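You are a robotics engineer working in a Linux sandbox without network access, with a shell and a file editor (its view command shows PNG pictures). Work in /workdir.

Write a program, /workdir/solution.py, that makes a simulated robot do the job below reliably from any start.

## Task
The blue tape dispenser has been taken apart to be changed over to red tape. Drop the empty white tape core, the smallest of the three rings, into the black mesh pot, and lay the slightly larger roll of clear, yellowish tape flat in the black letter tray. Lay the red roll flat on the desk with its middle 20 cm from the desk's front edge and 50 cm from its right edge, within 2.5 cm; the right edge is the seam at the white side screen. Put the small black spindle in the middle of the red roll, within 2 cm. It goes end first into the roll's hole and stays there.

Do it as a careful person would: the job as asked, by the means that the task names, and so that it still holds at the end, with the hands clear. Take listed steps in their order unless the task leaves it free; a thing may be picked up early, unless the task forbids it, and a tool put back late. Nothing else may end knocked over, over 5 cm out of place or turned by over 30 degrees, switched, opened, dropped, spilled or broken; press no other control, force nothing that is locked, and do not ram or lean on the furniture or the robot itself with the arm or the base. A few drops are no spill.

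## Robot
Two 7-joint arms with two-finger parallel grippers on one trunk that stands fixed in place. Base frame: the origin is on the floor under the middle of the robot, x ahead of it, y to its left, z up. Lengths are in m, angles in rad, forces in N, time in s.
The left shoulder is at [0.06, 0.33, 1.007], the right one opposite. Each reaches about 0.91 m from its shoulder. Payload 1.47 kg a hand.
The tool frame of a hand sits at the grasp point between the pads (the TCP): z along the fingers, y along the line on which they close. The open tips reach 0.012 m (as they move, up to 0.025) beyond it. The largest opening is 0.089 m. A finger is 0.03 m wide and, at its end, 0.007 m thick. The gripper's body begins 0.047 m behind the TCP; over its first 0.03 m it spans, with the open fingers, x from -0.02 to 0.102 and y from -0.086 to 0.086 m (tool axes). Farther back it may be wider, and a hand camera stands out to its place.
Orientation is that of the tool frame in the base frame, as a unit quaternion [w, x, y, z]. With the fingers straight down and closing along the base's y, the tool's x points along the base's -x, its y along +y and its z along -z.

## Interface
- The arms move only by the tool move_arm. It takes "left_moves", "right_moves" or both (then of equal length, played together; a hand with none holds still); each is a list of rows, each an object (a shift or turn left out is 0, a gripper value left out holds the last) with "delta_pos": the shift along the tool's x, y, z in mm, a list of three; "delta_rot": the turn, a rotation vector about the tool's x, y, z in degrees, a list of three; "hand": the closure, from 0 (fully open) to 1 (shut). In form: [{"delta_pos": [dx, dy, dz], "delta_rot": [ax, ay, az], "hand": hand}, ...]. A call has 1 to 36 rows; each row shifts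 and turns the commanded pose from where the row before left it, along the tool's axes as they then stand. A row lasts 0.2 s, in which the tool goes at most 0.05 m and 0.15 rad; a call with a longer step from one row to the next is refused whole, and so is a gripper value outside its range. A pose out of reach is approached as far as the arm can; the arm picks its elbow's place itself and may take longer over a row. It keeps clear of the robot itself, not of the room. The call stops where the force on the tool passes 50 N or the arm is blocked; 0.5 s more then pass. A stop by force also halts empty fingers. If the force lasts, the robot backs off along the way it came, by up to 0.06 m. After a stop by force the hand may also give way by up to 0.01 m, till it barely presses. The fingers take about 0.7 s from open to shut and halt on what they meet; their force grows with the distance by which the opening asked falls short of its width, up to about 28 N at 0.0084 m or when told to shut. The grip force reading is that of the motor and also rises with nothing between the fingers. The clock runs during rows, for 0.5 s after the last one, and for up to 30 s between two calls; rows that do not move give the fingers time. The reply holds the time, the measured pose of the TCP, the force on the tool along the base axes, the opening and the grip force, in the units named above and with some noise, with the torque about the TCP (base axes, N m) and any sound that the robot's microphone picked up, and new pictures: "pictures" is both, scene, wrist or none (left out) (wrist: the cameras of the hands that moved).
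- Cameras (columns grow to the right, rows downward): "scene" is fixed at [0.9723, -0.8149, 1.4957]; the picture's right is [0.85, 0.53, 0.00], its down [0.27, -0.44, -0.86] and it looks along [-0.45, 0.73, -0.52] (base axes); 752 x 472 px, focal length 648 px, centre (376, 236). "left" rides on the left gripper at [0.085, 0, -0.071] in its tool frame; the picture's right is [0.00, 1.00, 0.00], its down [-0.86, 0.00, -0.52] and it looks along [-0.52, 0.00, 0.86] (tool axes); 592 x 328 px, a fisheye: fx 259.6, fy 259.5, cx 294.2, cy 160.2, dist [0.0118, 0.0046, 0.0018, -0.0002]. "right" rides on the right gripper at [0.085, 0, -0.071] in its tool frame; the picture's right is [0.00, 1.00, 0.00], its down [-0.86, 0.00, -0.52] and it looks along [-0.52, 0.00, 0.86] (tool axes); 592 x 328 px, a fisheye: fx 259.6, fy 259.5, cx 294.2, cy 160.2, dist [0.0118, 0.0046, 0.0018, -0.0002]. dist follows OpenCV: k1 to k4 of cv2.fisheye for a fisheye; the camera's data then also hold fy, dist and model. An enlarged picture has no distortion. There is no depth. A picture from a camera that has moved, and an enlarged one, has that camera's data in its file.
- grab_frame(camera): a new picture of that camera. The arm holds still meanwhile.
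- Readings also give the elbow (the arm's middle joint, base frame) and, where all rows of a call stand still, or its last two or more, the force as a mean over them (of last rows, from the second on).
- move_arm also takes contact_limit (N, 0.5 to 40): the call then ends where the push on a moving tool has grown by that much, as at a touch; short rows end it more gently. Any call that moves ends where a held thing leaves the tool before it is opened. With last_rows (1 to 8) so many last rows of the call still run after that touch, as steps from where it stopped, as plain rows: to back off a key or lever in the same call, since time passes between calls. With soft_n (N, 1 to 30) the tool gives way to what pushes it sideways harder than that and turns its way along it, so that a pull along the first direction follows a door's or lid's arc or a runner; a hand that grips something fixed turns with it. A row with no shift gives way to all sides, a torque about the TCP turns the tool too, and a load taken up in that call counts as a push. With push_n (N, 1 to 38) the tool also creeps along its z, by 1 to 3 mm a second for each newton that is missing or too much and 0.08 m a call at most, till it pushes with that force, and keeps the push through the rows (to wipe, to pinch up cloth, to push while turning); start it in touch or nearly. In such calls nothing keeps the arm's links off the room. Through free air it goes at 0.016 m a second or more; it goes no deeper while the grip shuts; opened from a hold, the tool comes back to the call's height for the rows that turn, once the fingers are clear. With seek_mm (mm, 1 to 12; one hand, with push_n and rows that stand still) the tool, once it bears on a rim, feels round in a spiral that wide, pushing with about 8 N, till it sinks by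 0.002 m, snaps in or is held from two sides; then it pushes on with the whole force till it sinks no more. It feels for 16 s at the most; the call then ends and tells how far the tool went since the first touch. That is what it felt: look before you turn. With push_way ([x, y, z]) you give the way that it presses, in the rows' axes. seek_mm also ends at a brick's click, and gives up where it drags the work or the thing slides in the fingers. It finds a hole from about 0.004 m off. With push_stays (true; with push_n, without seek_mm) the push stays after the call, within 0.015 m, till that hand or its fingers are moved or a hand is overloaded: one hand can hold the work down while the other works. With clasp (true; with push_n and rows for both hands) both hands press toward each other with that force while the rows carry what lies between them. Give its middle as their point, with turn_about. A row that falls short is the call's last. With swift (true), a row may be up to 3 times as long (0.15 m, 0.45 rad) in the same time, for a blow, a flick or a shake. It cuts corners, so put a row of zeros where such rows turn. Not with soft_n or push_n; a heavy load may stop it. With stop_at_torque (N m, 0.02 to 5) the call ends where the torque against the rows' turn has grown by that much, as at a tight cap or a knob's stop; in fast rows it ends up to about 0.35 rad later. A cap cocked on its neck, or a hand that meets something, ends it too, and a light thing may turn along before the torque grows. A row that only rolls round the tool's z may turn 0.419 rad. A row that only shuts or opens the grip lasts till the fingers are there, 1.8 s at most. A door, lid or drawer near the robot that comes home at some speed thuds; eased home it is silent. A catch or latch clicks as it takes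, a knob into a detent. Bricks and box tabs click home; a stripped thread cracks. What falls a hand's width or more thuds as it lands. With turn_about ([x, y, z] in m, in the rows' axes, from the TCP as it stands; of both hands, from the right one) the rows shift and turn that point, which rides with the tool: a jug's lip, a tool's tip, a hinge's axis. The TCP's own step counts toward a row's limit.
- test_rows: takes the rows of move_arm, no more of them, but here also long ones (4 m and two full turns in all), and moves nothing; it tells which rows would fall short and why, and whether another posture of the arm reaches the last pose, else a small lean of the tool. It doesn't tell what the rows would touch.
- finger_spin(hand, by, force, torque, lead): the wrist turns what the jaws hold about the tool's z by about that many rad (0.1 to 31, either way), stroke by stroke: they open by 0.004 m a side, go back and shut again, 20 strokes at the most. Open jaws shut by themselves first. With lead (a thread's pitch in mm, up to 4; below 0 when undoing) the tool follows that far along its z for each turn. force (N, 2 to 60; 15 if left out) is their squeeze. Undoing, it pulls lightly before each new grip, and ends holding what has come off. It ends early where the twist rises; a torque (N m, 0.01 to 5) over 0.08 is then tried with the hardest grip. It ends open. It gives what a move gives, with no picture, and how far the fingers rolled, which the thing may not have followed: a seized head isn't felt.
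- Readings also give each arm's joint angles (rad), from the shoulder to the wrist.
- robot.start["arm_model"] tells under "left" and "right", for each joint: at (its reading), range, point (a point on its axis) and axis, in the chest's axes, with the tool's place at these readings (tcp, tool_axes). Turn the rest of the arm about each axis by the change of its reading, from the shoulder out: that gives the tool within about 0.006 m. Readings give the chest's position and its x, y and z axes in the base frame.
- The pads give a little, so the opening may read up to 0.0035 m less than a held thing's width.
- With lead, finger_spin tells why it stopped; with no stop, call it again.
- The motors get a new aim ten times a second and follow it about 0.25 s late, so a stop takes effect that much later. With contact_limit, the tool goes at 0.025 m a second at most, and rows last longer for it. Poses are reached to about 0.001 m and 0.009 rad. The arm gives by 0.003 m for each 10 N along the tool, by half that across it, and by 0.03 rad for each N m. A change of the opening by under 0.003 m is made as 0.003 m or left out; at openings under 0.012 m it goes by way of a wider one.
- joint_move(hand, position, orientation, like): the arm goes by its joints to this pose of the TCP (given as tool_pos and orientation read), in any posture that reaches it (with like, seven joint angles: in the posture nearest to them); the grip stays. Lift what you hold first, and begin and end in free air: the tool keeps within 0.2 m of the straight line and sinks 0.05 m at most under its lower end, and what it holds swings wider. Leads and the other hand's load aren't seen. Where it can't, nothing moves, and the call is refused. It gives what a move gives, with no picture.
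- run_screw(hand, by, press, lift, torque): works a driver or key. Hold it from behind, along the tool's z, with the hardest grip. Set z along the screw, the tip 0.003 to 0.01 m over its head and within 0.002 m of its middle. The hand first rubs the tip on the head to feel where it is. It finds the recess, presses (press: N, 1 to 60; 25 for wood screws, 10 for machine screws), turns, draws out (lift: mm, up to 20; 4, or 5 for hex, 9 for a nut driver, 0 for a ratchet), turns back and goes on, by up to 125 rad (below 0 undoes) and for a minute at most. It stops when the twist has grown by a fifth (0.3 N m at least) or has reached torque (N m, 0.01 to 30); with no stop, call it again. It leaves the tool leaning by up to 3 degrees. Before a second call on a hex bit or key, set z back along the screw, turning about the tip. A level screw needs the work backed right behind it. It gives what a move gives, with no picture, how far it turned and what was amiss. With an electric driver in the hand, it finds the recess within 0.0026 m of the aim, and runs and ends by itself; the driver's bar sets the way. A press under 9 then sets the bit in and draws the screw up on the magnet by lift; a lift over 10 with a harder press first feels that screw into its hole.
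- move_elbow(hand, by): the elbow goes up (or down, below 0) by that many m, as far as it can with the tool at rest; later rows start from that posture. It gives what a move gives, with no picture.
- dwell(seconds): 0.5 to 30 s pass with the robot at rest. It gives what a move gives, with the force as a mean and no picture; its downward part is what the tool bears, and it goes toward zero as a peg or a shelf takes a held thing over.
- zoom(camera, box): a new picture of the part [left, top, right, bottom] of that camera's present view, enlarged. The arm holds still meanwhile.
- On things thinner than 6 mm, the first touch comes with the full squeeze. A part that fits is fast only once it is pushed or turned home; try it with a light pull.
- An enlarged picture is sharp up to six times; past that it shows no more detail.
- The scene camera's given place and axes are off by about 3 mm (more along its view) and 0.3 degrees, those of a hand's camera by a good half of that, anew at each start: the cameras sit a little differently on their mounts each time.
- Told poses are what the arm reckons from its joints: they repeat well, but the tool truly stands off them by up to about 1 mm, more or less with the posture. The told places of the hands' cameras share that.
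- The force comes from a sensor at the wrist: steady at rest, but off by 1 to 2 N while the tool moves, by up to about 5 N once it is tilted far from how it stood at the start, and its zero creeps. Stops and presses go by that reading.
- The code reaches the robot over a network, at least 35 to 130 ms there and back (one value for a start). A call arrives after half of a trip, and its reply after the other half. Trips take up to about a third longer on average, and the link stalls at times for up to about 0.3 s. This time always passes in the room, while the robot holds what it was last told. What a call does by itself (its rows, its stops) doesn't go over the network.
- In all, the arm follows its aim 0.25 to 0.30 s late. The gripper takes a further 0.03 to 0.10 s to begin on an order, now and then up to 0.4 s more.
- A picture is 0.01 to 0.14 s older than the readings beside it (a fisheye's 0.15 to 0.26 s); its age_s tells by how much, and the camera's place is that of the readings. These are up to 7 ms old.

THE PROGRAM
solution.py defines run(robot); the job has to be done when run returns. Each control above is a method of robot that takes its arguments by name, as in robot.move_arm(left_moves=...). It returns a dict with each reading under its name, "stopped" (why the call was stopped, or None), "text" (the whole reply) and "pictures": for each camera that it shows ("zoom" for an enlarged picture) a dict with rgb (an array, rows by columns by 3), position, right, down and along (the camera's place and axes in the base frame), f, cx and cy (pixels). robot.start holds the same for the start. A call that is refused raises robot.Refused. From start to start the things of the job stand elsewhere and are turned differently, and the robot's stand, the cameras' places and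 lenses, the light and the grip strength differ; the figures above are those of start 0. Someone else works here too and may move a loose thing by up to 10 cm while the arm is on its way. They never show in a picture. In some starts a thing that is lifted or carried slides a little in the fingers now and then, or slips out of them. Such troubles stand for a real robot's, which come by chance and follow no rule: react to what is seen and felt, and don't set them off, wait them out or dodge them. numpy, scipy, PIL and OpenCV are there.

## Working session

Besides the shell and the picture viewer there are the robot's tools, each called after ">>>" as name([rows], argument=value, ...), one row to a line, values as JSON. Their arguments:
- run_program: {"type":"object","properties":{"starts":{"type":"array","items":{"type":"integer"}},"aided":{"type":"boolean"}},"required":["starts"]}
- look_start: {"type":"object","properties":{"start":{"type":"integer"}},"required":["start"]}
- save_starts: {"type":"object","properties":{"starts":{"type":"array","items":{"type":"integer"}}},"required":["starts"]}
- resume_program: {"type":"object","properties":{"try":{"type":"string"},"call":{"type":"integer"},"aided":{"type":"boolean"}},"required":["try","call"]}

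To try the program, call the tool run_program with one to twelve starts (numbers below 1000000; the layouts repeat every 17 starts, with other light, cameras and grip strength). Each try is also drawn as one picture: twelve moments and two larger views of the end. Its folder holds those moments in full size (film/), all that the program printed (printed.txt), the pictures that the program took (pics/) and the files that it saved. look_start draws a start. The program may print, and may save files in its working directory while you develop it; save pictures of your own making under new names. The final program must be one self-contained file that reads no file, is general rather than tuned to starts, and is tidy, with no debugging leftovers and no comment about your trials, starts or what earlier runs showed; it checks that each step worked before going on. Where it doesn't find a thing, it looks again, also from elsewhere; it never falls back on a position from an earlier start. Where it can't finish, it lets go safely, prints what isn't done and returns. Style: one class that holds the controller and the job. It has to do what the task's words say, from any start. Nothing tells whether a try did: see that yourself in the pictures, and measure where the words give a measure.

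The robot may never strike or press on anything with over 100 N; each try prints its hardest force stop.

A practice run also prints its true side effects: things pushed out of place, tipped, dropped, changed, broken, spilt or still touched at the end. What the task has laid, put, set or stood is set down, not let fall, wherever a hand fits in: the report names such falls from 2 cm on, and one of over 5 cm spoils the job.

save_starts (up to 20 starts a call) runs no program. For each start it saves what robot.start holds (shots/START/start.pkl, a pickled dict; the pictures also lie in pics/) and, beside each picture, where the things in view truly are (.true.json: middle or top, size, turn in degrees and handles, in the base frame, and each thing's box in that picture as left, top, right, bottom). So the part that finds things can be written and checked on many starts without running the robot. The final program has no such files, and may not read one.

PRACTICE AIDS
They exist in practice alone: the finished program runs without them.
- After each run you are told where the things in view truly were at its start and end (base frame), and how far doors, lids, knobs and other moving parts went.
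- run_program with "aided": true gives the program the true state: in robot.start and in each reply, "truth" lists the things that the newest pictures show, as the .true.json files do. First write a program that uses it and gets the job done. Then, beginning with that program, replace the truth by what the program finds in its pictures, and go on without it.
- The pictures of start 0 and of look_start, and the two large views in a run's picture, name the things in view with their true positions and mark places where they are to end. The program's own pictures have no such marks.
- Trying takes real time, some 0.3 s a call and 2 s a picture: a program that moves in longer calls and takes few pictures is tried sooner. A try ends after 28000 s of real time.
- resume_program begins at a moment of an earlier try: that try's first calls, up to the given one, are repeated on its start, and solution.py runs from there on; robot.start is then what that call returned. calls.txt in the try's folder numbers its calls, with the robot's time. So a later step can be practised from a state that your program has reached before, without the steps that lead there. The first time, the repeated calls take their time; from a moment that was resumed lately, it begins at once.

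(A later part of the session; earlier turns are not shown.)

```bash
cd /workdir && sed -n 420,800p solution.py
```

```text
        """The desk's front edge: the long line where the dark floor gives way to the light top."""
        xs, ys = np.arange(0.2, 0.62, 0.002), np.arange(-0.6, 0.7, 0.01)
        rise = np.zeros((len(xs), len(ys)))
        for view in views:
            grey = self.sample(view, "grey", self.grid(xs, ys, DESK))
            rise[2:-2] += np.nan_to_num(np.clip(grey[4:] - grey[:-4], -0.1, 0.3) * (grey[4:] > -0.35))
        lines = []
        for angle in np.radians(np.arange(-12, 12.1, 0.25)):
            rows = (xs[:, None] - np.tan(angle) * ys - xs[0]) / 0.002
            total = ndimage.map_coordinates(rise, [rows, np.broadcast_to(np.arange(len(ys)), rows.shape)], order=1)
            total = ndimage.gaussian_filter1d(total.mean(1), 1)
            lines.append((total.max(), xs[total.argmax()] * np.cos(angle), angle))
        strength, offset, angle = max(lines)
        return (offset, angle) if strength > 0.08 else None

    def find_tray(self, views, centre, half):
        """The tray's (x, y, yaw) within half of a centre, and its match."""
        spacing = 0.006
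        points = self.plan_grid(centre, half + 0.25, spacing, DESK + FLOOR_THICKNESS)
        dark = np.nan_to_num(self.darkness(views, points) - 0.4).astype(np.float32) * (self.from_front(points) > 0)
        local = self.plan_grid((0, 0), 0.25, spacing, 0)
        guesses = []
        for yaw in np.radians(np.arange(0, 180, 5)):
            distance = self.outside_box(local, (0, 0, yaw), TRAY_HALF)
            kernel = (distance < 0) * np.where(distance > -0.03, 1.0, 0.3) - ((distance > 0) & (distance < 0.03))
            scores = cv2.filter2D(dark, -1, kernel.astype(np.float32), borderType=cv2.BORDER_CONSTANT)
            scores[np.abs(points[..., :2] - centre[:2]).max(-1) > half] = -np.inf
            guesses.append((scores.max(), *points.reshape(-1, 3)[scores.argmax(), :2], yaw))
        best = int(np.argmax([guess[0] for guess in guesses]))
        starts = [np.add(guesses[i][1:], (0, 0, turn)) for i in (best, best - len(guesses) // 2) for turn in (0, np.pi)]
        return max((self.fit(views, self.tray_edges, start, (1, 1, 6), (0.024, 0.012, 0.006, 0.003), 0.4)
                    for start in starts), key=lambda fit: fit[1])

    def find_pot(self, views, centre, half):
        """The pot's (x, y) within half of a centre, and its match."""
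        spacing = 0.003
        points = self.plan_grid(centre, half + 0.06, spacing, DESK + FLOOR_THICKNESS)
        dark = np.nan_to_num(self.darkness(views, points)).astype(np.float32) * (self.from_front(points) > 0)
        scores = (cv2.filter2D(dark, -1, self.band(-1, 0.035, spacing))
                  - cv2.filter2D(dark, -1, self.band(0.044, 0.056, spacing)))
        scores[self.outside_box(points, self.tray, TRAY_HALF) < 0.02] = 0
        fits = [(None, 0.0)]
        for guess in self.peaks(scores, points, 0.2, 15)[:3]:
            showing = [view for view in views if np.isfinite(self.sample(view, "grey", guess[None]))[0]]
            showing.sort(key=lambda view: self.apart(view["position"], guess))
            if showing:
                fits.append(self.fit(showing[:3], self.pot_edges, guess[:2], (1, 1), (0.004, 0.002), 0.4))
        return max(fits, key=lambda fit: fit[1])

    def hidden_by_tray(self, view, points):
        """Which points on the desk the tray hides from a camera."""
        heights = np.linspace(0, TRAY_HEIGHT, 5) / (view["position"][2] - DESK)
        return np.any([self.outside_box(points + share * (view["position"] - points), self.tray, TRAY_HALF) < 0.005
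                       for share in heights], 0)

    def find_seam(self, views):
        """Where the desk's right edge crosses the front edge: by the dark seam, else by the screen on it."""
        across = np.arange(-0.8, -0.15, 0.001)
        seam, screen = np.zeros(len(across)), np.zeros(len(across))
        for view in views:
            points = self.desk_point(*np.meshgrid(np.arange(0.005, SCREEN_START, 0.005), across, indexing="ij"))
            grey = np.where(self.hidden_by_tray(view, points), np.nan, self.sample(view, "grey", points))
            sides = np.minimum(np.roll(grey, 3, 1), np.roll(grey, -3, 1))
            seam += np.nansum(np.clip((sides - grey - 0.08) / 0.15, 0, 1) * (sides > -0.5), 0)
            depths = np.arange(SCREEN_START + 0.05, SCREEN_START + 0.25, 0.005)
            grey = self.sample(view, "grey", self.desk_point(*np.meshgrid(depths, across, indexing="ij"),
                                                             DESK + SCREEN_HEIGHT))
            sides = np.maximum(np.roll(grey, 10, 1), np.roll(grey, -10, 1))
            screen += np.nansum(np.clip((grey - sides) / 0.15, 0, 1) * (grey > 0), 0)
        seam, screen = ndimage.gaussian_filter1d(seam, 1), ndimage.gaussian_filter1d(screen, 4)
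        if screen.max() > 12:
            seam[np.abs(across - across[screen.argmax()]) > 0.025] = 0
            return across[(seam if seam.max() > 4 else screen).argmax()]
        return across[seam.argmax()] if seam.max() > 10 else None

    def ring_name(self, view, top):
        """Tells the rings apart by the tape round their cores; None if too little of it is seen."""
        far_side = self.circle(top, 1)[2] @ self.unit((top - view["position"]) * [1, 1, 0]) > -0.2
        wall, tape, red_tape, beside, around = (
            np.mean([self.sample(view, "colour", self.circle(top, radius)[0]) for radius in radii], 0)
            for radii in ((0.0165, 0.017), (0.0186, 0.0193, 0.02), (0.0219, 0.0225), (0.0222, 0.0232), (0.027, 0.029)))

        def typical(colours):
            colours = colours[np.isfinite(colours[:, 0])]
            return np.median(colours, 0) if len(colours) > 10 else np.full(3, np.nan)

        red, green, _ = typical(red_tape)
        glaring = red - max(typical(around[far_side])[0], 0) > 0.2 and red - green > 0.02
        if red - green > 0.2 or glaring:
            return RED
        edge = typical((tape - beside)[far_side])
        if np.isnan(edge[0]):
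            return None
        taped = edge[1] - edge[2] + 0.1 * edge.mean() > 0.03 and typical((tape - wall)[far_side]).mean() > -0.45
        return CLEAR if taped else CORE

    def find_rings(self, view, centre, half):
        """(match, name, middle) of the rings that lie flat within half of a centre, best first."""
        z = self.ground(centre) + RING_HEIGHT
        spacing = np.clip(np.linalg.norm(view["position"] - [*centre[:2], z]) / view["f"], 0.0003, 0.0006)
        points = self.plan_grid(centre, half + 0.02, spacing, z)
        colour = np.nan_to_num(self.sample(view, "colour", points))
        grey, groove = colour.mean(2), self.band(0.0143, 0.0157, spacing)
        inner, outer = (cv2.filter2D(grey, -1, self.band(*wall, spacing) - groove) for wall in RING_WALLS)
        red = cv2.filter2D(colour[..., 0] - colour[..., 1], -1, self.band(0.018, 0.023, spacing) - groove) > 0.3
        scores = np.where(red, outer, np.minimum(inner + 0.05, outer))
        rings = []
        for guess in self.peaks(scores, points, 0.05, int(0.03 / spacing))[:8]:
            top, score = self.fit([view], self.ring_edges, guess, (1, 1, 3), (0.0004,), 0.12)
            if score > 0.3 and abs(top[2] - z) < 0.03:
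                sight = top - view["position"]
                top = top + sight * (self.ground(top) + RING_HEIGHT - top[2]) / sight[2]
                rings.append((score, self.ring_name(view, top), top - RING_HEIGHT / 2 * UP))
        return sorted(rings, key=lambda ring: -ring[0])

    def fit_spindle(self, view, guess, stances):
        """Middle and axis of the spindle near a guess, in the stance that matches best."""
        pixel = np.linalg.norm(view["position"] - guess) / view["f"]
        steps = [step for step in (0.0024, 0.0012, 0.0006, 0.0003) if step > 0.7 * pixel]
        fits = []
        for stance in stances:
            def outline(view, values):
                return self.spindle_edges(view, *self.resting(stance, *values))

            def first_match(towards):
                return self.match([view], outline, [*guess[:2], towards], 0.0024, 0.6)

            for towards in sorted(np.radians(np.arange(0, 360, 30)), key=first_match)[-2:] if stance[0] else [0.0]:
                values, score = self.fit([view], outline, [*guess[:2], towards], (1, 1, 120), steps, 0.6)
                fits.append((score, self.resting(stance, *values)))
        return max(fits, key=lambda fit: fit[0])[1]

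    def spindle_likeness(self, view, middle, axis):
        """Near 1 for a black thing with the spindle's outline and the light desk all round it."""
        inside, around = (self.sample(view, "colour", np.vstack([self.circle(middle, radius)[0] for radius in radii]))
                          for radii in ((0.003, 0.007), (0.024, 0.03)))
        inside = np.nan_to_num(inside)
        black = np.clip(-inside.mean(), 0, 1) * (np.median(np.abs(inside[:, 2] - inside[:, 0])) < 0.35)
        outline = self.match([view], lambda view, _: self.spindle_edges(view, middle, axis)[:4], None, 0.002, 0.3)
        return black * outline * (1 + np.mean(around.mean(1) > -0.35)) / 2

    def find_spindles(self, view, centre, half, stances):
        """(likeness, middle, axis) of what may be the spindle within half of a centre, best first."""
        spacing = 0.0015
        points = self.plan_grid(centre, half + 0.03, spacing, DESK + SPINDLE_HALF)
        dark = np.clip((-self.sample(view, "grey", points) - 0.4) / 0.5, 0, 1)
        scores = (cv2.filter2D(np.nan_to_num(dark), -1, self.band(-1, 0.010, spacing))
                  - cv2.filter2D(np.nan_to_num(dark, nan=0.7), -1, self.band(0.018, 0.026, spacing)))
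        scores[(self.from_front(points) < -0.005) | (self.from_front(points) > DESK_DEPTH)
               | (self.outside_box(points, self.tray, TRAY_HALF) < 0.005)
               | (np.linalg.norm(points[..., :2] - self.pot, axis=-1) < POT_RADIUS + 0.005)] = 0
        fits = [self.fit_spindle(view, guess, stances) for guess in self.peaks(scores, points, 0.45, 15)[:3]]
        return sorted([(self.spindle_likeness(view, *fit), *fit) for fit in fits], key=lambda found: -found[0])

    def spoke_angle(self, view, centre):
        """The heading of one of the upright spindle's six spokes; its ribs are in line with them."""
        angles = np.linspace(0, 2 * np.pi, 120, endpoint=False)
        points = centre + BARREL_HALF * UP + np.linspace(0.0055, 0.009, 5)[:, None, None] * self.level(angles)
        return np.angle(np.nansum(self.sample(view, "grey", points) * np.exp(6j * angles))) / 6

    def find_spindle_end(self, view, guesses):
        """Match, middle and axis of the spindle by its upper end alone, from guesses of middle and axis."""
        sight = self.unit(guesses[0][0] - view["position"])
        sideways = self.unit(np.cross(sight, UP))
        ways = np.array([np.cross(sideways, sight), sideways, sight])

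        def stance(values):
            return values[:3] @ ways, self.unit(np.array([*values[3:], 1.0]))

        def outline(view, values):
            top, axis = stance(values)
            points, tangents, outward = self.circle(top, BARREL_END_RADIUS, axis)
            far = outward @ self.unit(sight - (sight @ axis) * axis) > 0.3
            return [self.circle(top, BARREL_BORE, axis, 144), (points[far], tangents[far], outward[far])]

        guesses = [np.array([*ways @ (middle + BARREL_HALF * axis), *axis[:2] / axis[2]]) for middle, axis in guesses]
        likely = sorted(guesses, key=lambda guess: -self.match([view], outline, guess, 0.0006, 0.6, "bare"))
        scales = (1, 1, 6, 100, 100)
        values, score = max((self.fit([view], outline, guess, scales, (0.0006, 0.0003), 0.6, "bare")
                             for guess in guesses[:1] + likely[:5]), key=lambda fit: fit[1])
        top, axis = stance(self.fit([dict(view, linear=np.exp(view["bare"]))], lambda *both: outline(*both)[:1],
                                    values, scales, (0.0002, 0.0001, 0.0001), 40, "linear")[0])
        return score, top - BARREL_HALF * axis, axis

    def find_held_spindle(self, view, inside):
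        """Match, middle and axis of the spindle between the fingers, which may have slid from its place there."""
        place, axes, _ = view["hand"]
        slides = itertools.product(np.arange(-0.008, 0.0081, 0.001), np.arange(-0.0016, 0.0017, 0.0008),
                                   np.arange(-0.003, 0.0121, 0.003), (-0.3, 0, 0.3))
        return self.find_spindle_end(view, [(place + axes @ (inside + slide), self.unit(UP + tilt * axes[:, 0]))
                                            for *slide, tilt in [(0, 0, 0, 0), *slides]])

    def find_spindle_in_roll(self, view, roll):
        """Match, middle and axis of the spindle if it stands in the roll's hole or sticks out of it askew."""
        foot = roll - RING_HEIGHT / 2 * UP
        guesses = [(foot + (SPINDLE_HALF + height) * UP, UP) for height in np.arange(0, 0.0081, 0.001)]
        for tilt, towards in itertools.product(np.arange(0.15, 0.8, 0.1), np.radians(np.arange(0, 360, 10))):
            axis = np.cos(tilt) * UP + np.sin(tilt) * self.level(towards)
            guesses += [(foot + (0.012 + height) * UP + 0.009 * axis, axis) for height in (-0.002, 0.001)]
        score, middle, axis = self.find_spindle_end(view, guesses)
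        top = middle + BARREL_HALF * axis
        sight = (top - view["position"]) / self.apart(top, view["position"])
        over_roll = top + sight * ((roll - top)[:2] @ sight[:2])
        if axis[2] > 0.985 and self.apart(over_roll, roll) < 0.002:
            return score, over_roll - BARREL_HALF * UP, UP
        return score * (np.linalg.norm(middle - roll - 0.012 * UP) < 0.018), middle, axis

    def find_clutter(self, views):
        """A map of the distance from whatever else stands on the desk: what differs from it in every view."""
        ticks = np.arange(0.3, 1.1, 0.01), np.arange(-0.7, 0.8, 0.01), np.arange(DESK + 0.005, DESK + 0.25, 0.01)
        points = np.stack(np.meshgrid(*ticks, indexing="ij"), -1)
        seen, solid = np.zeros(points.shape[:3], int), np.ones(points.shape[:3], bool)
        for view in views:
            colour = np.nan_to_num(view["colour"])
            odd = ((colour.mean(2) < -0.5) | (np.ptp(colour, axis=2) > 0.25)).astype(np.uint8)
            odd = cv2.dilate(cv2.morphologyEx(odd, cv2.MORPH_CLOSE, np.ones((7, 7))), np.ones((3, 3)))
            odd = self.sample(dict(view, odd=odd + 0 * view["grey"]), "odd", points)
            seen += np.isfinite(odd)
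            solid &= ~(odd < 0.5)
        solid = np.logical_and.accumulate(solid & (seen > 1), 2)
        solid &= (self.from_front(points) > 0.005) & (self.outside_box(points, self.tray, TRAY_HALF) > 0.03)
        for place, radius in [(self.pot, 0.07)] + [(place, 0.035) for place in self.places.values()]:
            solid &= np.linalg.norm(points[..., :2] - place[:2], axis=-1) > radius
        solid[-1, -1, 0] = True
        return points[0, 0, 0], ndimage.distance_transform_edt(~solid, 0.01) - 0.005

    # ---------------------------------------------------------------- planning

    def wrist(self, hand, pose):
        """From the shoulder to the joint at the forearm's end."""
        fingers = self.axes(pose)[:, 2]
        reach = pose[:3] - HAND_LENGTH * fingers - SHOULDER[hand]
        return reach - WRIST_OFFSET * self.unit(reach - (reach @ fingers) * fingers)

    def stretch(self, hand, pose):
        return np.linalg.norm(self.wrist(hand, pose))

    def within_reach(self, hand, pose):
        """The pose, drawn in towards the shoulder if the arm is too short for it."""
        pose = np.array(pose, float)
        for _ in range(30):
            if self.stretch(hand, pose) > EASY_STRETCH:
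                pose[:3] -= 0.01 * self.level(self.bearing(hand, pose))
        return pose

    def posture(self, hand, pose):
        """Roughly the joint angles that reach a pose with the elbow up."""
        reach = self.wrist(hand, pose)
        length, bearing = np.linalg.norm(reach), np.arctan2(reach[1], reach[0])
        at_elbow, at_shoulder = (np.arccos(np.clip((UPPER_ARM ** 2 + b ** 2 - c ** 2) / (2 * UPPER_ARM * b), -1, 1))
                                 for b, c in ((FOREARM, length), (length, FOREARM)))
        shoulder, elbow = np.arccos(reach[2] / length) - at_shoulder - 0.177, np.pi + 0.40 - at_elbow
        spin = self.wrap(pose[3] - bearing)
        return [-SIDE[hand] * bearing, shoulder, 0.0, elbow, 0.0,
                np.pi - elbow - shoulder - pose[4] * np.cos(spin), SIDE[hand] * spin]

    def clearance(self, points, ignored=()):
        """Each point's distance from the nearest obstacle."""
        def from_round(place, radius):
            return np.linalg.norm(points[..., :2] - place[:2], axis=-1) - radius

        across = points[..., :2] @ self.level(self.front[1] + np.pi / 2)[:2] - self.seam
        screens = np.maximum(np.minimum(np.abs(across), np.abs(across - DESK_WIDTH)) - SCREEN_THICKNESS,
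                             SCREEN_START - 0.01 - self.from_front(points))
        prisms = [(screens, DESK + SCREEN_HEIGHT),
                  (np.abs(self.outside_box(points, self.tray, TRAY_HALF) + 0.002) - 0.005, DESK + TRAY_HEIGHT)]
        if POT not in ignored:
            prisms.append((from_round(self.pot, POT_RADIUS + 0.002), DESK + POT_HEIGHT))
        prisms += [(from_round(place, WIDTH[name] / 2 + 0.002), 2 * place[2] - DESK)
                   for name, place in self.places.items() if name not in ignored]
        corner, distances = self.clutter
        cells = np.moveaxis((points - corner) / 0.01, -1, 0)
        nearest = ndimage.map_coordinates(distances, cells, order=1, mode="nearest")
        for beside, top in prisms:
            above = points[..., 2] - top
            nearest = np.minimum(nearest, np.hypot(np.maximum(beside, 0), np.maximum(above, 0))
                                 + np.minimum(np.maximum(beside, above), 0))
        return nearest

    def hand_cloud(self, *gaps):
        """Points on the whole hand at these openings, in tool axes."""
        return np.concatenate([part for gap in gaps for parts in self.hand_parts(gap) for part in parts])

    def in_hand(self, name, lean, depth):
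        """Where a thing's middle lies in tool axes when the pads' lowest corner is so far below it."""
        side = -1 if lean >= 0 else 1
        inset = min(PAD_HALF_WIDTH * np.cos(lean), 0.004 / max(np.tan(abs(lean)), 1e-3) - 0.0015)
        corner = np.array([side * PAD_HALF_WIDTH, 0, self.fingertip(WIDTH[name])])
        return corner + self.axes([0, 0, 0, 0, lean, 0]).T @ [-side * inset, 0, depth]

    def pose_holding(self, middle, inside, heading, lean, roll=0.0):
        """The pose that brings the point inside, given in tool axes, to middle."""
        pose = np.array([*middle, heading, lean, roll])
        pose[:3] -= self.axes(pose) @ inside
        return pose

    def best_pose(self, hand, name, middles, inside, lean, ignored, headings=None, taking=False):
        """(merit, pose) of the roomiest and easiest way to hold a thing at one of these places, or None.

        With no name the fingers are shut and empty, and may use up some of the obstacles' margin.
        """
        cloud = self.hand_cloud(WIDTH[name], WIDTH[name] + 0.018) if name else self.hand_cloud(0.0)
        cloud = np.vstack([cloud, np.linspace(CAMERA, inside, 10)[:-1]])
        options = []
        for rank, middle in enumerate(middles):
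            bearing = self.bearing(hand, middle)
            spins = np.radians(np.arange(-140, 141, 10)) if headings is None else self.wrap(headings - bearing)
            for spin in spins[np.abs(spins) <= MOST_SPIN]:
                pose = self.pose_holding(middle, inside, bearing + spin, lean)
                stretches = [self.stretch(hand, self.raised(pose, height)) for height in (0, HOVER)]
                if min(stretches) < SHORTEST_STRETCH or max(stretches) > LONGEST_STRETCH:
                    continue
                room = self.clearance(pose[:3] + cloud @ self.axes(pose).T, ignored).min()
                merit = 100 * min(room, 0.015) + 5 * min(room, 0.04) - 0.1 * abs(spin) - 0.05 * rank
                merit -= max(stretches) + 50 * max(max(stretches) - EASY_STRETCH, 0)
                if taking:
                    merit -= 0.2 * (name == CLEAR) * np.sin(pose[3]) ** 2
                    merit -= 0.5 * (name == SPINDLE) * np.sin(3 * (pose[3] - self.spokes)) ** 2
                    merit -= sum(other == hand and np.all(np.abs(failed - pose) < [0.03, 0.03, 0.03, 0.3, 0.2, 1])
                                 for other, failed in self.failed_grips)
                if room > (0.001 if name else -SPARE_MARGIN):
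                    options.append((merit, pose))
            if options and max(merit for merit, _ in options) > 0.7:
                break
        return max(options, key=lambda option: option[0], default=None)

    def spindle_tilt(self):
        return np.arccos(np.clip(self.spindle_axis[2], -1, 1))

    def spindle_in_roll(self):
        return (SPINDLE in self.places and RED in self.places and self.spindle_tilt() < 0.1
                and self.apart(self.places[SPINDLE], self.places[RED]) < 0.004)

    def ignored(self, name):
        """What is no obstacle to the hand that takes this thing."""
        pair = (RED, SPINDLE)
        together = all(one in self.places for one in pair) and self.apart(*map(self.places.get, pair)) < 0.02
        return pair if name in pair and together else (name,)

    def free_places(self, name):
        """Roomy places on the desk where a thing can wait, the best first."""
        depths, across = np.meshgrid(np.arange(0.1, 0.33, 0.03), self.seam + np.arange(0.3, 0.8, 0.03))
        points = self.desk_point(depths.ravel(), across.ravel(), DESK + (SPINDLE_HALF if name == SPINDLE else 0.006))
        room = np.minimum(self.clearance(points, (name,)), np.linalg.norm(points - self.goal(), axis=1) - 0.03)
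        merit = np.minimum(room, 0.08) - 0.1 * np.linalg.norm(points - self.places[name], axis=1)
        return [points[index] for index in np.argsort(-merit)[:4] if not self.in_tray(points[index])]

    def targets(self, name):
        """Where a thing's middle is to be when it is let go, the best place first, and what it goes into."""
        if name == CORE:
            return [np.array([*self.pot, DESK + POT_HEIGHT + RING_HEIGHT / 2])], (POT,)
        if name == SPINDLE:
            return [self.places[RED] + (SPINDLE_HALF - RING_HEIGHT / 2) * UP], (RED,)
        if name == RED:
            around = [0.01 * self.level(angle) for angle in np.arange(4) * np.pi / 2]
            return [self.goal() + shift for shift in [0 * UP] + around], ()
        middle = np.array([*self.tray[:2], DESK + FLOOR_THICKNESS + RING_HEIGHT / 2])
        around = [(0.05, 0.09)[turn % 2] * self.level(self.tray[2] + turn * np.pi / 2) for turn in range(4)]
        return [middle + shift for shift in [0 * UP] + around], ()

    def best_put(self, hand, name, inside, lean, aside):
        """(merit, pose) for letting a thing go at its target or, if aside, at a free place; else None."""
        middles, into = (self.free_places(name), ()) if aside else self.targets(name)
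        middles = [middle for middle in middles
                   if self.clearance(middle[None], self.ignored(name) + into)[0] > WIDTH[name] / 2 or into]
        return self.best_pose(hand, name, middles, inside, lean, self.ignored(name) + into)

    def plan(self, name, aside):
        """The hand, the thing's place in it, and the poses for taking it and letting it go; or None.

        A leaning spindle is turned upright on the way, and a lying one is turned till it can lean.
        """
        tilt = self.spindle_tilt() if name == SPINDLE else 0.0
        towards = np.arctan2(self.spindle_axis[1], self.spindle_axis[0])
        turn = min(tilt, 1.05)
        ways = [(None, 0.0)] if tilt < 0.1 else [(np.array([towards]), turn), (np.array([towards + np.pi]), -turn)]
        plans = []
        for hand, (headings, turn), lean in itertools.product(SIDE, ways, np.radians(np.arange(-24, 57, 8))):
            if not LEAST_LEAN <= lean - turn <= MOST_LEAN or (lean < 0 and headings is None):
                continue
            if tilt > 0.9:
```

```bash
cd /workdir && sed -n 800,1060p solution.py
```

```text
            if tilt > 0.9:
                inside = self.in_hand(name, lean - turn, BARREL_RADIUS - 0.002)
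            else:
                inside = self.in_hand(name, lean, 0.0015 if name == SPINDLE else RING_HEIGHT / 2 - 0.0015)
            take = self.best_pose(hand, name, [self.places[name]], inside, lean - turn, self.ignored(name),
                                  headings, taking=True)
            put = take and self.best_put(hand, name, inside, lean, aside)
            if put:
                plans.append((take[0] + put[0] - 0.75 * (abs(lean) + abs(lean - turn)), hand, inside, take[1], put[1]))
        return max(plans, key=lambda plan: plan[0])[1:] if plans else None

    def drag_shifts(self, name):
        """(merit, shift) of the ways to slide a ring over the desk to where it has more room or is nearer."""
        options = []
        for shift in 0.05 * self.level(np.radians(np.arange(0, 360, 20))):
            path = np.linspace(self.places[name], self.places[name] + shift, 6)
            room = self.clearance(path, (name,))
            far = min(self.apart(shoulder, path[-1]) for shoulder in SHOULDER.values())
            if room[1:].min() >= min(room[0], WIDTH[name] / 2) and self.from_front(path[-1]) > 0.04:
                options.append((40 * min(room[-1], 0.07) - 20 * max(far - 0.7, 0), shift))
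        return options

    def plan_drag(self, name):
        """The hand, the pose with a corner of its shut fingers in a ring's hole, and the shift; or None."""
        cloud, corner = self.hand_cloud(0.0), np.array([-PAD_HALF_WIDTH, 0, self.fingertip(0.0)])
        shifts, plans = self.drag_shifts(name), []
        for hand, lean in itertools.product(SIDE, np.radians(np.arange(24, 57, 8))):
            inside = corner + self.axes([0, 0, 0, 0, lean, 0]).T @ [HOOK_BACK, 0, HOOK_DEPTH]
            hook = self.best_pose(hand, None, [self.places[name] + RING_HEIGHT / 2 * UP], inside, lean, (name,))
            for merit, shift in shifts if hook else []:
                end = self.shifted(hook[1], shift)
                points = np.linspace(hook[1], end, 4)[:, None, :3] + cloud @ self.axes(end).T
                if self.clearance(points, (name,)).min() > -SPARE_MARGIN and self.stretch(hand, end) < LONGEST_STRETCH:
                    plans.append((hook[0] + merit - 0.75 * lean, hand, hook[1], shift))
        return max(plans, key=lambda plan: plan[0])[1:] if plans else None

    # ---------------------------------------------------------------- moving

    def move(self, hand, *poses, step=0.03, **options):
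        """Moves a tool through poses on straight lines; gives the reason if it was stopped."""
        place, axes = self.frame(hand)
        start, rows = self.pose(hand), []
        for end in map(np.array, poses):
            bearing = self.bearing(hand, end)
            end[3] = bearing + self.wrap(end[3] - bearing)
            count = int(max(np.linalg.norm((end - start)[:3]) / step, np.linalg.norm((end - start)[3:]) / 0.1)) + 1
            for pose in np.linspace(start, end, count + 1)[1:]:
                turn = Rotation.from_matrix(axes.T @ self.axes(pose)).as_rotvec(degrees=True)
                rows.append({"delta_pos": (axes.T @ (pose[:3] - place) * 1000).tolist(), "delta_rot": turn.tolist()})
                place, axes = pose[:3], self.axes(pose)
            start = end
        rows += [{"delta_pos": [0, 0, 0]}] * 2
        for first in range(0, len(rows), 36):
            stopped = self.call("move_arm", **{hand + "_moves": rows[first:first + 36]}, **options)["stopped"]
            if stopped:
                return stopped
        return None

    def off_pose(self, hand, pose):
        """How far a tool is from a pose, a tenth of a radian counting as a centimetre."""
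        place, axes = self.frame(hand)
        return max(np.linalg.norm(place - pose[:3]), 0.1 * Rotation.from_matrix(axes.T @ self.axes(pose)).magnitude())

    def go(self, hand, *poses, close=0.002, **options):
        """Moves through free air and makes sure of the arrival."""
        stopped = self.move(hand, *poses, **options)
        if not stopped and self.off_pose(hand, poses[-1]) > close:
            stopped = self.move(hand, poses[-1], **options)
        if stopped or self.off_pose(hand, poses[-1]) > close + 0.004:
            raise RuntimeError(f"the {hand} hand did not get there: {stopped or 'out of reach'}")

    def jaws(self, hand, *gaps):
        self.call("move_arm", **{hand + "_moves": [{"hand": float(np.clip(1 - gap / FULL_GAP, 0, 1))} for gap in gaps]})

    def grip(self, hand, name):
        """Shuts the fingers in small steps, so that they don't flick the thing away."""
        self.jaws(hand, *np.arange(WIDTH[name] + 0.012, WIDTH[name] - 0.006, -0.004), 0.0)

    def travel(self, hand, pose):
        """Takes an empty hand to a pose by way of a safe height, and there sets the arm's posture anew."""
        start = self.pose(hand)
        if start[2] < TRAVEL_HEIGHT - 0.01:
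            low = self.raised(start, max(DESK + HOVER - start[2], 0))
            self.move(hand, low, self.within_reach(hand, self.raised(start, TRAVEL_HEIGHT - start[2])))
        if self.gap(hand) < FULL_GAP - 0.003:
            self.jaws(hand, FULL_GAP)
        high = self.within_reach(hand, self.raised(pose, max(TRAVEL_HEIGHT - pose[2], 0)))
        if self.off_pose(hand, high) > 0.005:
            x, y, z, w = Rotation.from_matrix(self.axes(high)).as_quat().tolist()
            try:
                self.call("joint_move", hand=hand, position=high[:3].tolist(), orientation=[w, x, y, z],
                          like=[float(angle) for angle in self.posture(hand, high)])
            except self.robot.Refused:
                self.go(hand, high, close=0.01)
        if self.off_pose(hand, pose) > 0.005:
            self.go(hand, pose, close=0.005, step=0.02)

    def park(self, hand):
        self.travel(hand, np.array([0.36, 0.52 * SIDE[hand], DESK + 0.33, 0.0, 0.3, 0.0]))

    def use(self, hand):
        """Gets the other hand out of this one's way."""
        self.park("left" if hand == "right" else "right")

    def look_down(self, hand, x, y):
        """Brings a hand's camera high over a point."""
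        self.use(hand)
        self.travel(hand, self.within_reach(hand, self.pose_holding([x, y, DESK + STATION_HEIGHT], CAMERA, 0.0, 0.38)))

    def check_grip(self, hand, name):
        if not -0.005 < self.gap(hand) - WIDTH[name] < 0.005 + TAPE_END * (name == CLEAR):
            raise RuntimeError(f"the {name} is not in the hand")

    def carry(self, hand, name, inside, end, into=()):
        """Takes the held thing to a pose, no higher than the things on the way call for."""
        start = self.pose(hand)
        end = np.array(end)
        end[3] = self.bearing(hand, end) + self.wrap(end[3] - self.bearing(hand, end))
        cloud, under = self.hand_cloud(WIDTH[name]), self.circle(-SPINDLE_HALF * UP, WIDTH[name] / 2, count=12)[0]
        path = np.linspace(start, end, int(self.apart(start, end) / 0.02 + abs(end[3] - start[3]) / 0.2) + 2)
        points = np.concatenate([np.vstack([cloud @ self.axes(pose).T, self.axes(pose) @ inside + under])
                                 + [*pose[:2], 0] for pose in path])
        height = max(start[2], end[2])
        while height < TRAVEL_HEIGHT and self.clearance(points + height * UP, self.ignored(name) + into).min() < 0.02:
            height += 0.015
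        self.go(hand, self.raised(start, height - start[2]), self.raised(end, height - end[2]), step=0.02)
        if height > end[2] + 0.001:
            self.go(hand, end, step=0.005, contact_limit=6)
        self.check_grip(hand, name)

    def touch_down(self, hand, pose):
        """Lowers a tool to a pose, and a little further, till it meets something; gives its height over the pose."""
        if not self.move(hand, self.raised(pose, 0.009), step=0.005, contact_limit=3):
            if not self.move(hand, self.raised(pose, -0.008), step=0.001, contact_limit=3):
                raise RuntimeError("nothing was felt under the hand")
        return self.pose(hand)[2] - pose[2]

    def release(self, hand, name):
        """Opens the hand and lifts it off the thing."""
        self.jaws(hand, WIDTH[name] + 0.014)
        self.carried = None
        pose = self.pose(hand)
        self.move(hand, self.raised(pose, 0.03), step=0.005)
        self.move(hand, self.raised(pose, max(DESK + HOVER - pose[2], 0.05)), step=0.02)

    # ---------------------------------------------------------------- looking

    def inspect(self, point, ahead):
        """A close picture of a point, from above and so far beyond it."""
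        hand = min(SIDE, key=lambda hand: self.apart(SHOULDER[hand], point))
        self.look_down(hand, point[0] + ahead, point[1])
        return self.zoom_view(hand, np.array([*point[:2], DESK + 0.01]), 0.15)

    def note_spindle(self, view, centre, half):
        """Takes note of the spindle if it is in this part of a close picture, in the red roll or not."""
        found = []
        if RED in self.places and self.apart(self.places[RED], centre) < 0.02:
            self.note_ring(view, RED, self.places[RED], 0.02)
            found = [one for one in [self.find_spindle_in_roll(view, self.places[RED])] if one[0] > 0.55]
        found = found or [one for one in self.find_spindles(view, centre, half, STANCES) if one[0] > 0.65]
        if not found:
            return False
        _, middle, self.spindle_axis = found[0]
        self.spokes = self.spoke_angle(view, middle)
        if self.spindle_tilt() < 0.1:
            middle[2] = max(middle[2], DESK + SPINDLE_HALF)  # a lower grip would meet the roll
        self.places[SPINDLE] = middle
        return True

    def note_ring(self, view, name, centre, half):
        """Takes note of a ring if it is in this part of a picture."""
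        for _, found, middle in self.find_rings(view, centre, half):
            if found == name:
                self.places[name] = middle
                return True
        return False

    def note_pot(self, hand):
        """Tells whether a hand's camera shows the pot, and notes a shift that the slant of the view can't explain."""
        view = self.frame_view(hand)
        pot, score = max(self.fit([view], self.pot_edges, self.pot, (1, 1), (0.004, 0.002), 0.4),
                         self.find_pot([view], self.pot, 0.12), key=lambda fit: fit[1])
        slant = self.apart(self.pot, view["position"]) / (view["position"][2] - DESK)
        if score > 0.3 and self.apart(pot, self.pot) > 0.02 * slant:
            self.pot = pot
        bottom = self.sample(view, "grey", self.plan_grid(self.pot, 0.02, 0.002, DESK + FLOOR_THICKNESS))
        if score <= 0.3 and np.mean(bottom > -0.35) > 0.15 + 2 * np.mean(bottom <= -0.35):
            raise RuntimeError("the pot is no longer where it was")
        return score > 0.3

    def pot_stays(self, hand):
        """Looks at the pot if it may be in a hand's way; tells whether it still stands where it did."""
        before = self.pot
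        if self.apart(before, self.pose(hand)) < 0.25:
            self.note_pot(hand)
        return self.apart(before, self.pot) < 0.015

    def look_into_pot(self):
        """Takes note of the core if it lies in the pot or, once dropped, shows there light on the dark bottom."""
        view = self.inspect(self.pot, 0.0)
        if not self.note_ring(view, CORE, self.pot, 0.025) and CORE in self.lifted:
            grey = self.sample(view, "grey", self.plan_grid(self.pot, 0.025, 0.001, DESK + RING_HEIGHT))
            if np.ptp(np.percentile(np.nan_to_num(grey), (20, 95))) > 0.6:
                self.places[CORE] = np.array([*self.pot, DESK + RING_HEIGHT])

    def look_at(self, hand, name, half):
        """Looks for a thing within half of where it was last seen; gives how far off that it is."""
        before = self.places[name]
        view = self.zoom_view(hand, before, 2 * half + 0.06)
        if not (self.note_spindle(view, before, half) if name == SPINDLE else self.note_ring(view, name, before, half)):
            raise RuntimeError(f"the {name} is no longer where it was")
        return self.apart(before, self.places[name])

    def survey(self, shift):
        """Looks over the whole desk and finds everything anew."""
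        frames, tiles = [], []
        for hand, stations in STATIONS.items():
            for x, y in np.array(stations) + shift:
                self.look_down(hand, x, y)
                frames.append(self.frame_view(hand))
                tiles.append(self.zoom_view(hand, np.array([*frames[-1]["position"][:2], DESK]), 0.42))
            self.calibrate(hand, frames[-len(stations):], tiles[-len(stations):])
        self.survey_furniture(frames, tiles)
        self.survey_rings(tiles)
        self.survey_spindle(tiles)
        self.clutter = self.find_clutter(frames)

    def survey_furniture(self, frames, tiles):
        """Finds the tray and the pot and, the first time, the desk's edges."""
        self.front = self.front or self.find_front(tiles)
        if self.front is None:
            raise RuntimeError("the desk's front edge is not to be seen")
        middle = self.desk_point(0.25, 0.05)
        tray, score = self.find_tray(frames, middle, 0.55)
        if score < 0.35:
            raise RuntimeError("the tray is not to be seen")
        self.tray = tray
        pot, score = self.find_pot(frames, middle, 0.6)
        if score < 0.22:
            raise RuntimeError("the pot is not to be seen")
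        self.pot = pot
        self.seam = self.seam or self.find_seam(frames + tiles)
        if self.seam is None:
            raise RuntimeError("the desk's right edge is not to be seen")

    def survey_rings(self, tiles):
        """Finds the rings, and takes a close look where a missing one was last seen or should be."""
        before, self.places = self.places, {}
        rings = [ring for tile in tiles for ring in self.find_rings(tile, tile["position"], 0.22)]
        for _, name, middle in sorted(rings, key=lambda ring: -ring[0]):
            if name and all(self.apart(middle, place) > 0.025 for place in self.places.values()):
                self.places.setdefault(name, middle)
        if CORE not in self.places:
            self.look_into_pot()
        for name in (CORE, CLEAR, RED):
            if name in before and name not in self.places:
                self.note_ring(self.inspect(before[name], 0.0), name, before[name], 0.05)

    def survey_spindle(self, tiles):
        """Takes a close look at the small dark things and at the red roll, the likeliest first."""
        spots = [spot[:2] for tile in tiles
```

```bash
cd /workdir && sed -n 1060,1310p solution.py
```

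```text
        spots = [spot[:2] for tile in tiles
                 for spot in self.find_spindles(tile, tile["position"], 0.22, (ON_PIN, LYING))]
        if RED in self.places:
            spots.append((0.7, self.places[RED]))
        seen = []
        for _, middle in sorted(spots, key=lambda spot: -spot[0]):
            if len(seen) < 5 and all(self.apart(middle, other) > 0.02 for other in seen):
                seen.append(middle)
                if self.note_spindle(self.inspect(middle, 0.13), middle, 0.03):
                    return

    # ---------------------------------------------------------------- the job

    def in_place(self, name):
        """Whether a thing was last seen where the job wants it."""
        if name not in self.places:
            return False
        place = self.places[name]
        if name == CORE:
            return self.in_pot(place)
        if name == CLEAR:
            return self.in_tray(place)
        if name == RED:
            return self.apart(place, self.goal()) < 0.016 and not self.in_tray(place)
        return self.spindle_in_roll() and place[2] < DESK + SPINDLE_HALF + 0.0025

    def is_done(self, name):
        """Whether a step is done. A roll that fell into its place is laid anew, if a hand can get at it."""
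        fell = name in (CLEAR, RED) and name in self.lifted
        return self.in_place(name) and not (fell and (self.plan(name, False) or self.plan_drag(name)))

    def approach(self, name, aside):
        """Brings a hand close over a thing, planning anew while the looks on the way show a change."""
        for _ in range(4):
            plan = self.plan(name, aside)
            if plan is None:
                raise RuntimeError(f"there is no way to move the {name}")
            hand, inside, pose, _ = plan
            self.use(hand)
            self.failed_grips.append((hand, pose))
            self.travel(hand, self.raised(pose, HOVER))
            axis = self.spindle_axis
            if self.pot_stays(hand) and self.look_at(hand, name, 0.13) < 0.01 and abs(axis @ self.spindle_axis) > 0.97:
                self.jaws(hand, WIDTH[name] + 0.018)
                near = self.raised(self.pose_holding(self.places[name], inside, *pose[3:]), 0.05)
                self.go(hand, near, step=0.005, contact_limit=5)
                if self.pot_stays(hand) and self.look_at(hand, name, 0.02) < 0.008:
                    return plan
            self.failed_grips.pop()
        raise RuntimeError(f"the {name} does not stay in one place")

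    def take(self, name, aside):
        """Grips a thing; gives the hand, the thing's place in it and the pose for letting it go."""
        hand, inside, pose, put = self.approach(name, aside)
        pose = self.pose_holding(self.places[name], inside, *pose[3:])
        self.go(hand, self.raised(pose, 0.025), pose, close=0.0007, step=0.004, contact_limit=4)
        self.carried = hand, name, inside, pose
        self.grip(hand, name)
        self.check_grip(hand, name)
        self.failed_grips.pop()
        self.lifted.add(name)
        return hand, inside, put

    def lay(self, hand, name, inside, pose):
        """Carries the held thing to a pose, sets it down and lets it go."""
        self.carry(hand, name, inside, self.raised(pose, LOWEST_CARRY))
        if self.touch_down(hand, pose) > 0.0105:
            raise RuntimeError(f"something is in the way under the {name}")
        self.check_grip(hand, name)
        self.release(hand, name)
        self.lifted.discard(name)

    def drop_core(self):
        """Takes the core over the pot, lets go once two looks agree on the pot's place, and looks inside."""
        hand, inside, put = self.take(CORE, False)
        low = False
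        for _ in range(5):
            aim = self.pot
            lookout = self.shifted(put, 0.05 * UP - 0.08 * np.sin(put[4]) * self.level(put[3]))
            self.carry(hand, CORE, inside, put if low else lookout)
            if not self.note_pot(hand) and not low:
                raise RuntimeError("the pot is no longer where it was")
            steady = self.apart(aim, self.pot) < 0.008
            if steady and low:
                self.release(hand, CORE)
                del self.places[CORE]
                self.look_into_pot()
                return
            option = self.best_put(hand, CORE, inside, put[4], False)
            if option is None:
                break
            put, low = option[1], steady
        raise RuntimeError("the hand does not get over the pot")

    def move_thing(self, name, aside):
        """Takes a thing to its target or, if aside, to a free place, and looks at it there."""
        hand, inside, put = self.take(name, aside)
        together = (RED, SPINDLE) if name == RED and self.spindle_in_roll() else (name,)
        self.lay(hand, name, inside, put)
        shift = put[:3] + self.axes(put) @ inside - self.places[name]
        for moved in together:
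            self.places[moved] = self.places[moved] + shift
        self.look_at(hand, name, 0.04)

    def drag(self, name):
        """Slides a ring that the open fingers can't get at into the open, by a fingertip in its hole."""
        plan = self.plan_drag(name)
        if plan is None:
            raise RuntimeError(f"there is no way to move the {name}")
        hand, hook, shift = plan
        before = self.places[name]
        self.use(hand)
        self.travel(hand, self.raised(hook, HOVER))
        if not self.pot_stays(hand) or self.look_at(hand, name, 0.04) > 0.01:
            raise RuntimeError(f"the {name} does not stay in one place")
        hook = self.shifted(hook, self.places[name] - before)
        self.jaws(hand, 0.0)
        self.go(hand, self.raised(hook, 0.025), close=0.001, step=0.005, contact_limit=4)
        height = self.touch_down(hand, hook)
        if height > HOOK_DEPTH + 0.003:
            raise RuntimeError(f"the fingertip does not get into the {name}")
        hook = self.raised(hook, height + 0.001)
        end = self.shifted(hook, shift)
        self.go(hand, hook, end, close=0.005, step=0.004, contact_limit=6)
        self.move(hand, self.raised(end, 0.02), self.raised(end, HOVER), step=0.01)
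        self.jaws(hand, FULL_GAP)
        if self.look_at(hand, name, 0.08) < 0.02:
            raise RuntimeError(f"the {name} did not slide along")

    def behind(self, seat):
        """A pose near the seat from which the camera sees the roll past the held spindle."""
        cloud = self.hand_cloud(WIDTH[SPINDLE])
        for back, height in ((0.04, 0.03), (0.035, 0.045), (0.025, 0.06), (0.015, 0.075), (0.0, 0.09)):
            pose = self.raised(seat, height)
            pose[:3] -= back * self.level(seat[3])
            if self.clearance(pose[:3] + cloud @ self.axes(pose).T, (SPINDLE, RED)).min() > 0.01:
                break
        return pose

    def seat_pose(self, hand, inside):
        """Looks at the held spindle and at the roll; gives the pose that seats it, and its place in the hand."""
        place, axes = self.frame(hand)
        view = self.zoom_view(hand, (place + axes @ inside + self.places[RED]) / 2, 0.1)
        score, middle, axis = self.find_held_spindle(view, inside)
        inside = axes.T @ (middle - place)
        if score < 0.5:
            raise RuntimeError("the spindle is not to be seen in the hand")
        if not self.note_ring(view, RED, self.places[RED], 0.015) or not self.in_place(RED):
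            raise RuntimeError("the red roll is no longer where it was")
        upright = Rotation.align_vectors([UP], [axis])[0] * Rotation.from_matrix(axes)
        heading, pitch, roll = upright.as_euler("ZYX")
        seat = self.pose_holding(self.targets(SPINDLE)[0][0], inside, heading, -pitch, self.wrap(roll - np.pi))
        return seat, inside

    def push_home(self, hand, seat):
        """Presses the spindle down and, if it sinks to its seat, lets go and looks at it."""
        self.call("move_arm", **{hand + "_moves": [{"delta_pos": [0, 0, 0]}] * 10}, push_n=14,
                  push_way=(self.frame(hand)[1].T @ -UP).tolist())
        if self.pose(hand)[2] - seat[2] > 0.0045:
            return False
        self.move(hand, self.raised(self.pose(hand), 0.007), step=0.002)
        self.release(hand, SPINDLE)
        self.places[SPINDLE] = self.targets(SPINDLE)[0][0]
        self.look_at(hand, SPINDLE, 0.02)
        return True

    def insert_spindle(self):
        """Lines the spindle up by eye, lowers it, and pushes only where it has gone in past the roll's rim."""
        hand, inside, seat = self.take(SPINDLE, False)
        if self.spindle_in_roll() and self.push_home(hand, seat):
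            return
        for _ in range(5):
            self.carry(hand, SPINDLE, inside, self.behind(seat), (RED,))
            before = seat
            seat, inside = self.seat_pose(hand, inside)
            if self.apart(before, seat) > 0.01 or np.abs(before - seat)[4:].max() > 0.1:
                continue
            self.go(hand, self.raised(seat, 0.025), self.raised(seat, 0.012), close=0.0003, step=0.005, contact_limit=4)
            height = self.touch_down(hand, seat)
            self.check_grip(hand, SPINDLE)
            if height < 0.0068 and self.push_home(hand, seat):
                return
        raise RuntimeError("the spindle does not go into the roll")

    def do_step(self, name):
        """Does one step. What is in the way, lies badly or is out of one hand's reach is first moved aside."""
        if name not in self.places:
            raise RuntimeError(f"the {name} is not to be seen")
        if name == RED and SPINDLE in self.places and not self.spindle_in_roll():
            if self.apart(self.places[SPINDLE], self.goal()) < 0.045:
                self.move_thing(SPINDLE, aside=True)
        if name == SPINDLE and self.spindle_tilt() > 0.9 or self.plan(name, False) is None:
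            if name == SPINDLE or self.plan(name, True):
                self.move_thing(name, aside=True)
            else:
                self.drag(name)
        if name == CORE:
            self.drop_core()
        elif name == SPINDLE:
            self.insert_spindle()
        else:
            self.move_thing(name, aside=False)
        if not self.in_place(name):
            raise RuntimeError(f"the {name} is not to be seen in its place")

    def put_back(self):
        """Sets down whatever a hand still holds: where it came from if possible, else where the hand is."""
        if self.carried is None:
            return
        hand, name, inside, origin = self.carried
        try:
            self.check_grip(hand, name)
            self.lay(hand, name, inside, origin)
        except (RuntimeError, self.robot.Refused):
            if self.gap(hand) > 0.01:
                pose = self.pose(hand)
                self.move(hand, self.raised(pose, DESK - pose[2]), step=0.005, contact_limit=3)
            self.release(hand, name)

    def attempt(self, action, *arguments):
        """Tells whether an action went through."""
        try:
            action(*arguments)
        except (RuntimeError, self.robot.Refused) as trouble:
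            print(f"Trouble: {trouble}.")
            return False
        return True

    def run(self):
        """Surveys the desk and does the open steps in their order, till a survey shows that none is left."""
        undone = list(STEPS)
        for shift in itertools.islice(itertools.cycle(STATION_SHIFTS), ROUNDS):
            if not self.attempt(self.survey, shift):
                continue
            undone = [name for name in STEPS if not self.is_done(name)]
            if not undone:
                break
            while undone and self.attempt(self.do_step, undone[0]):
                undone.pop(0)
            self.attempt(self.put_back)
        for hand in SIDE:
            self.attempt(self.park, hand)
        print("Not done: " + "; ".join(STEPS[name] for name in undone) + "." if undone else "All four steps are done.")


def run(robot):
    TapeChangeover(robot).run()
```

```bash
cd /workdir && cp solution.py dev/keep/v5.py && md5sum solution.py && python - <<'E'
import ast,re
src=open('solution.py').read()
t=ast.parse(src)
names=[n.name for n in ast.walk(t) if isinstance(n,ast.FunctionDef)]
consts=[x.id for n in t.body if isinstance(n,ast.Assign) for tg in n.targets for x in ast.walk(tg) if isinstance(x,ast.Name)]
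for n in names+consts:
    if len(re.findall(r'\b'+n+r'\b',src))<2: print('unused',n)
print([n.name for n in t.body if isinstance(n,(ast.ClassDef,ast.FunctionDef))])
print(re.findall(r'truth|open\(|pickle|debug|start0',src))
E
```

```text
3dcebea7e2929ca6d227684c457428fd  solution.py
unused __init__
['TapeChangeover', 'run']
[]
```

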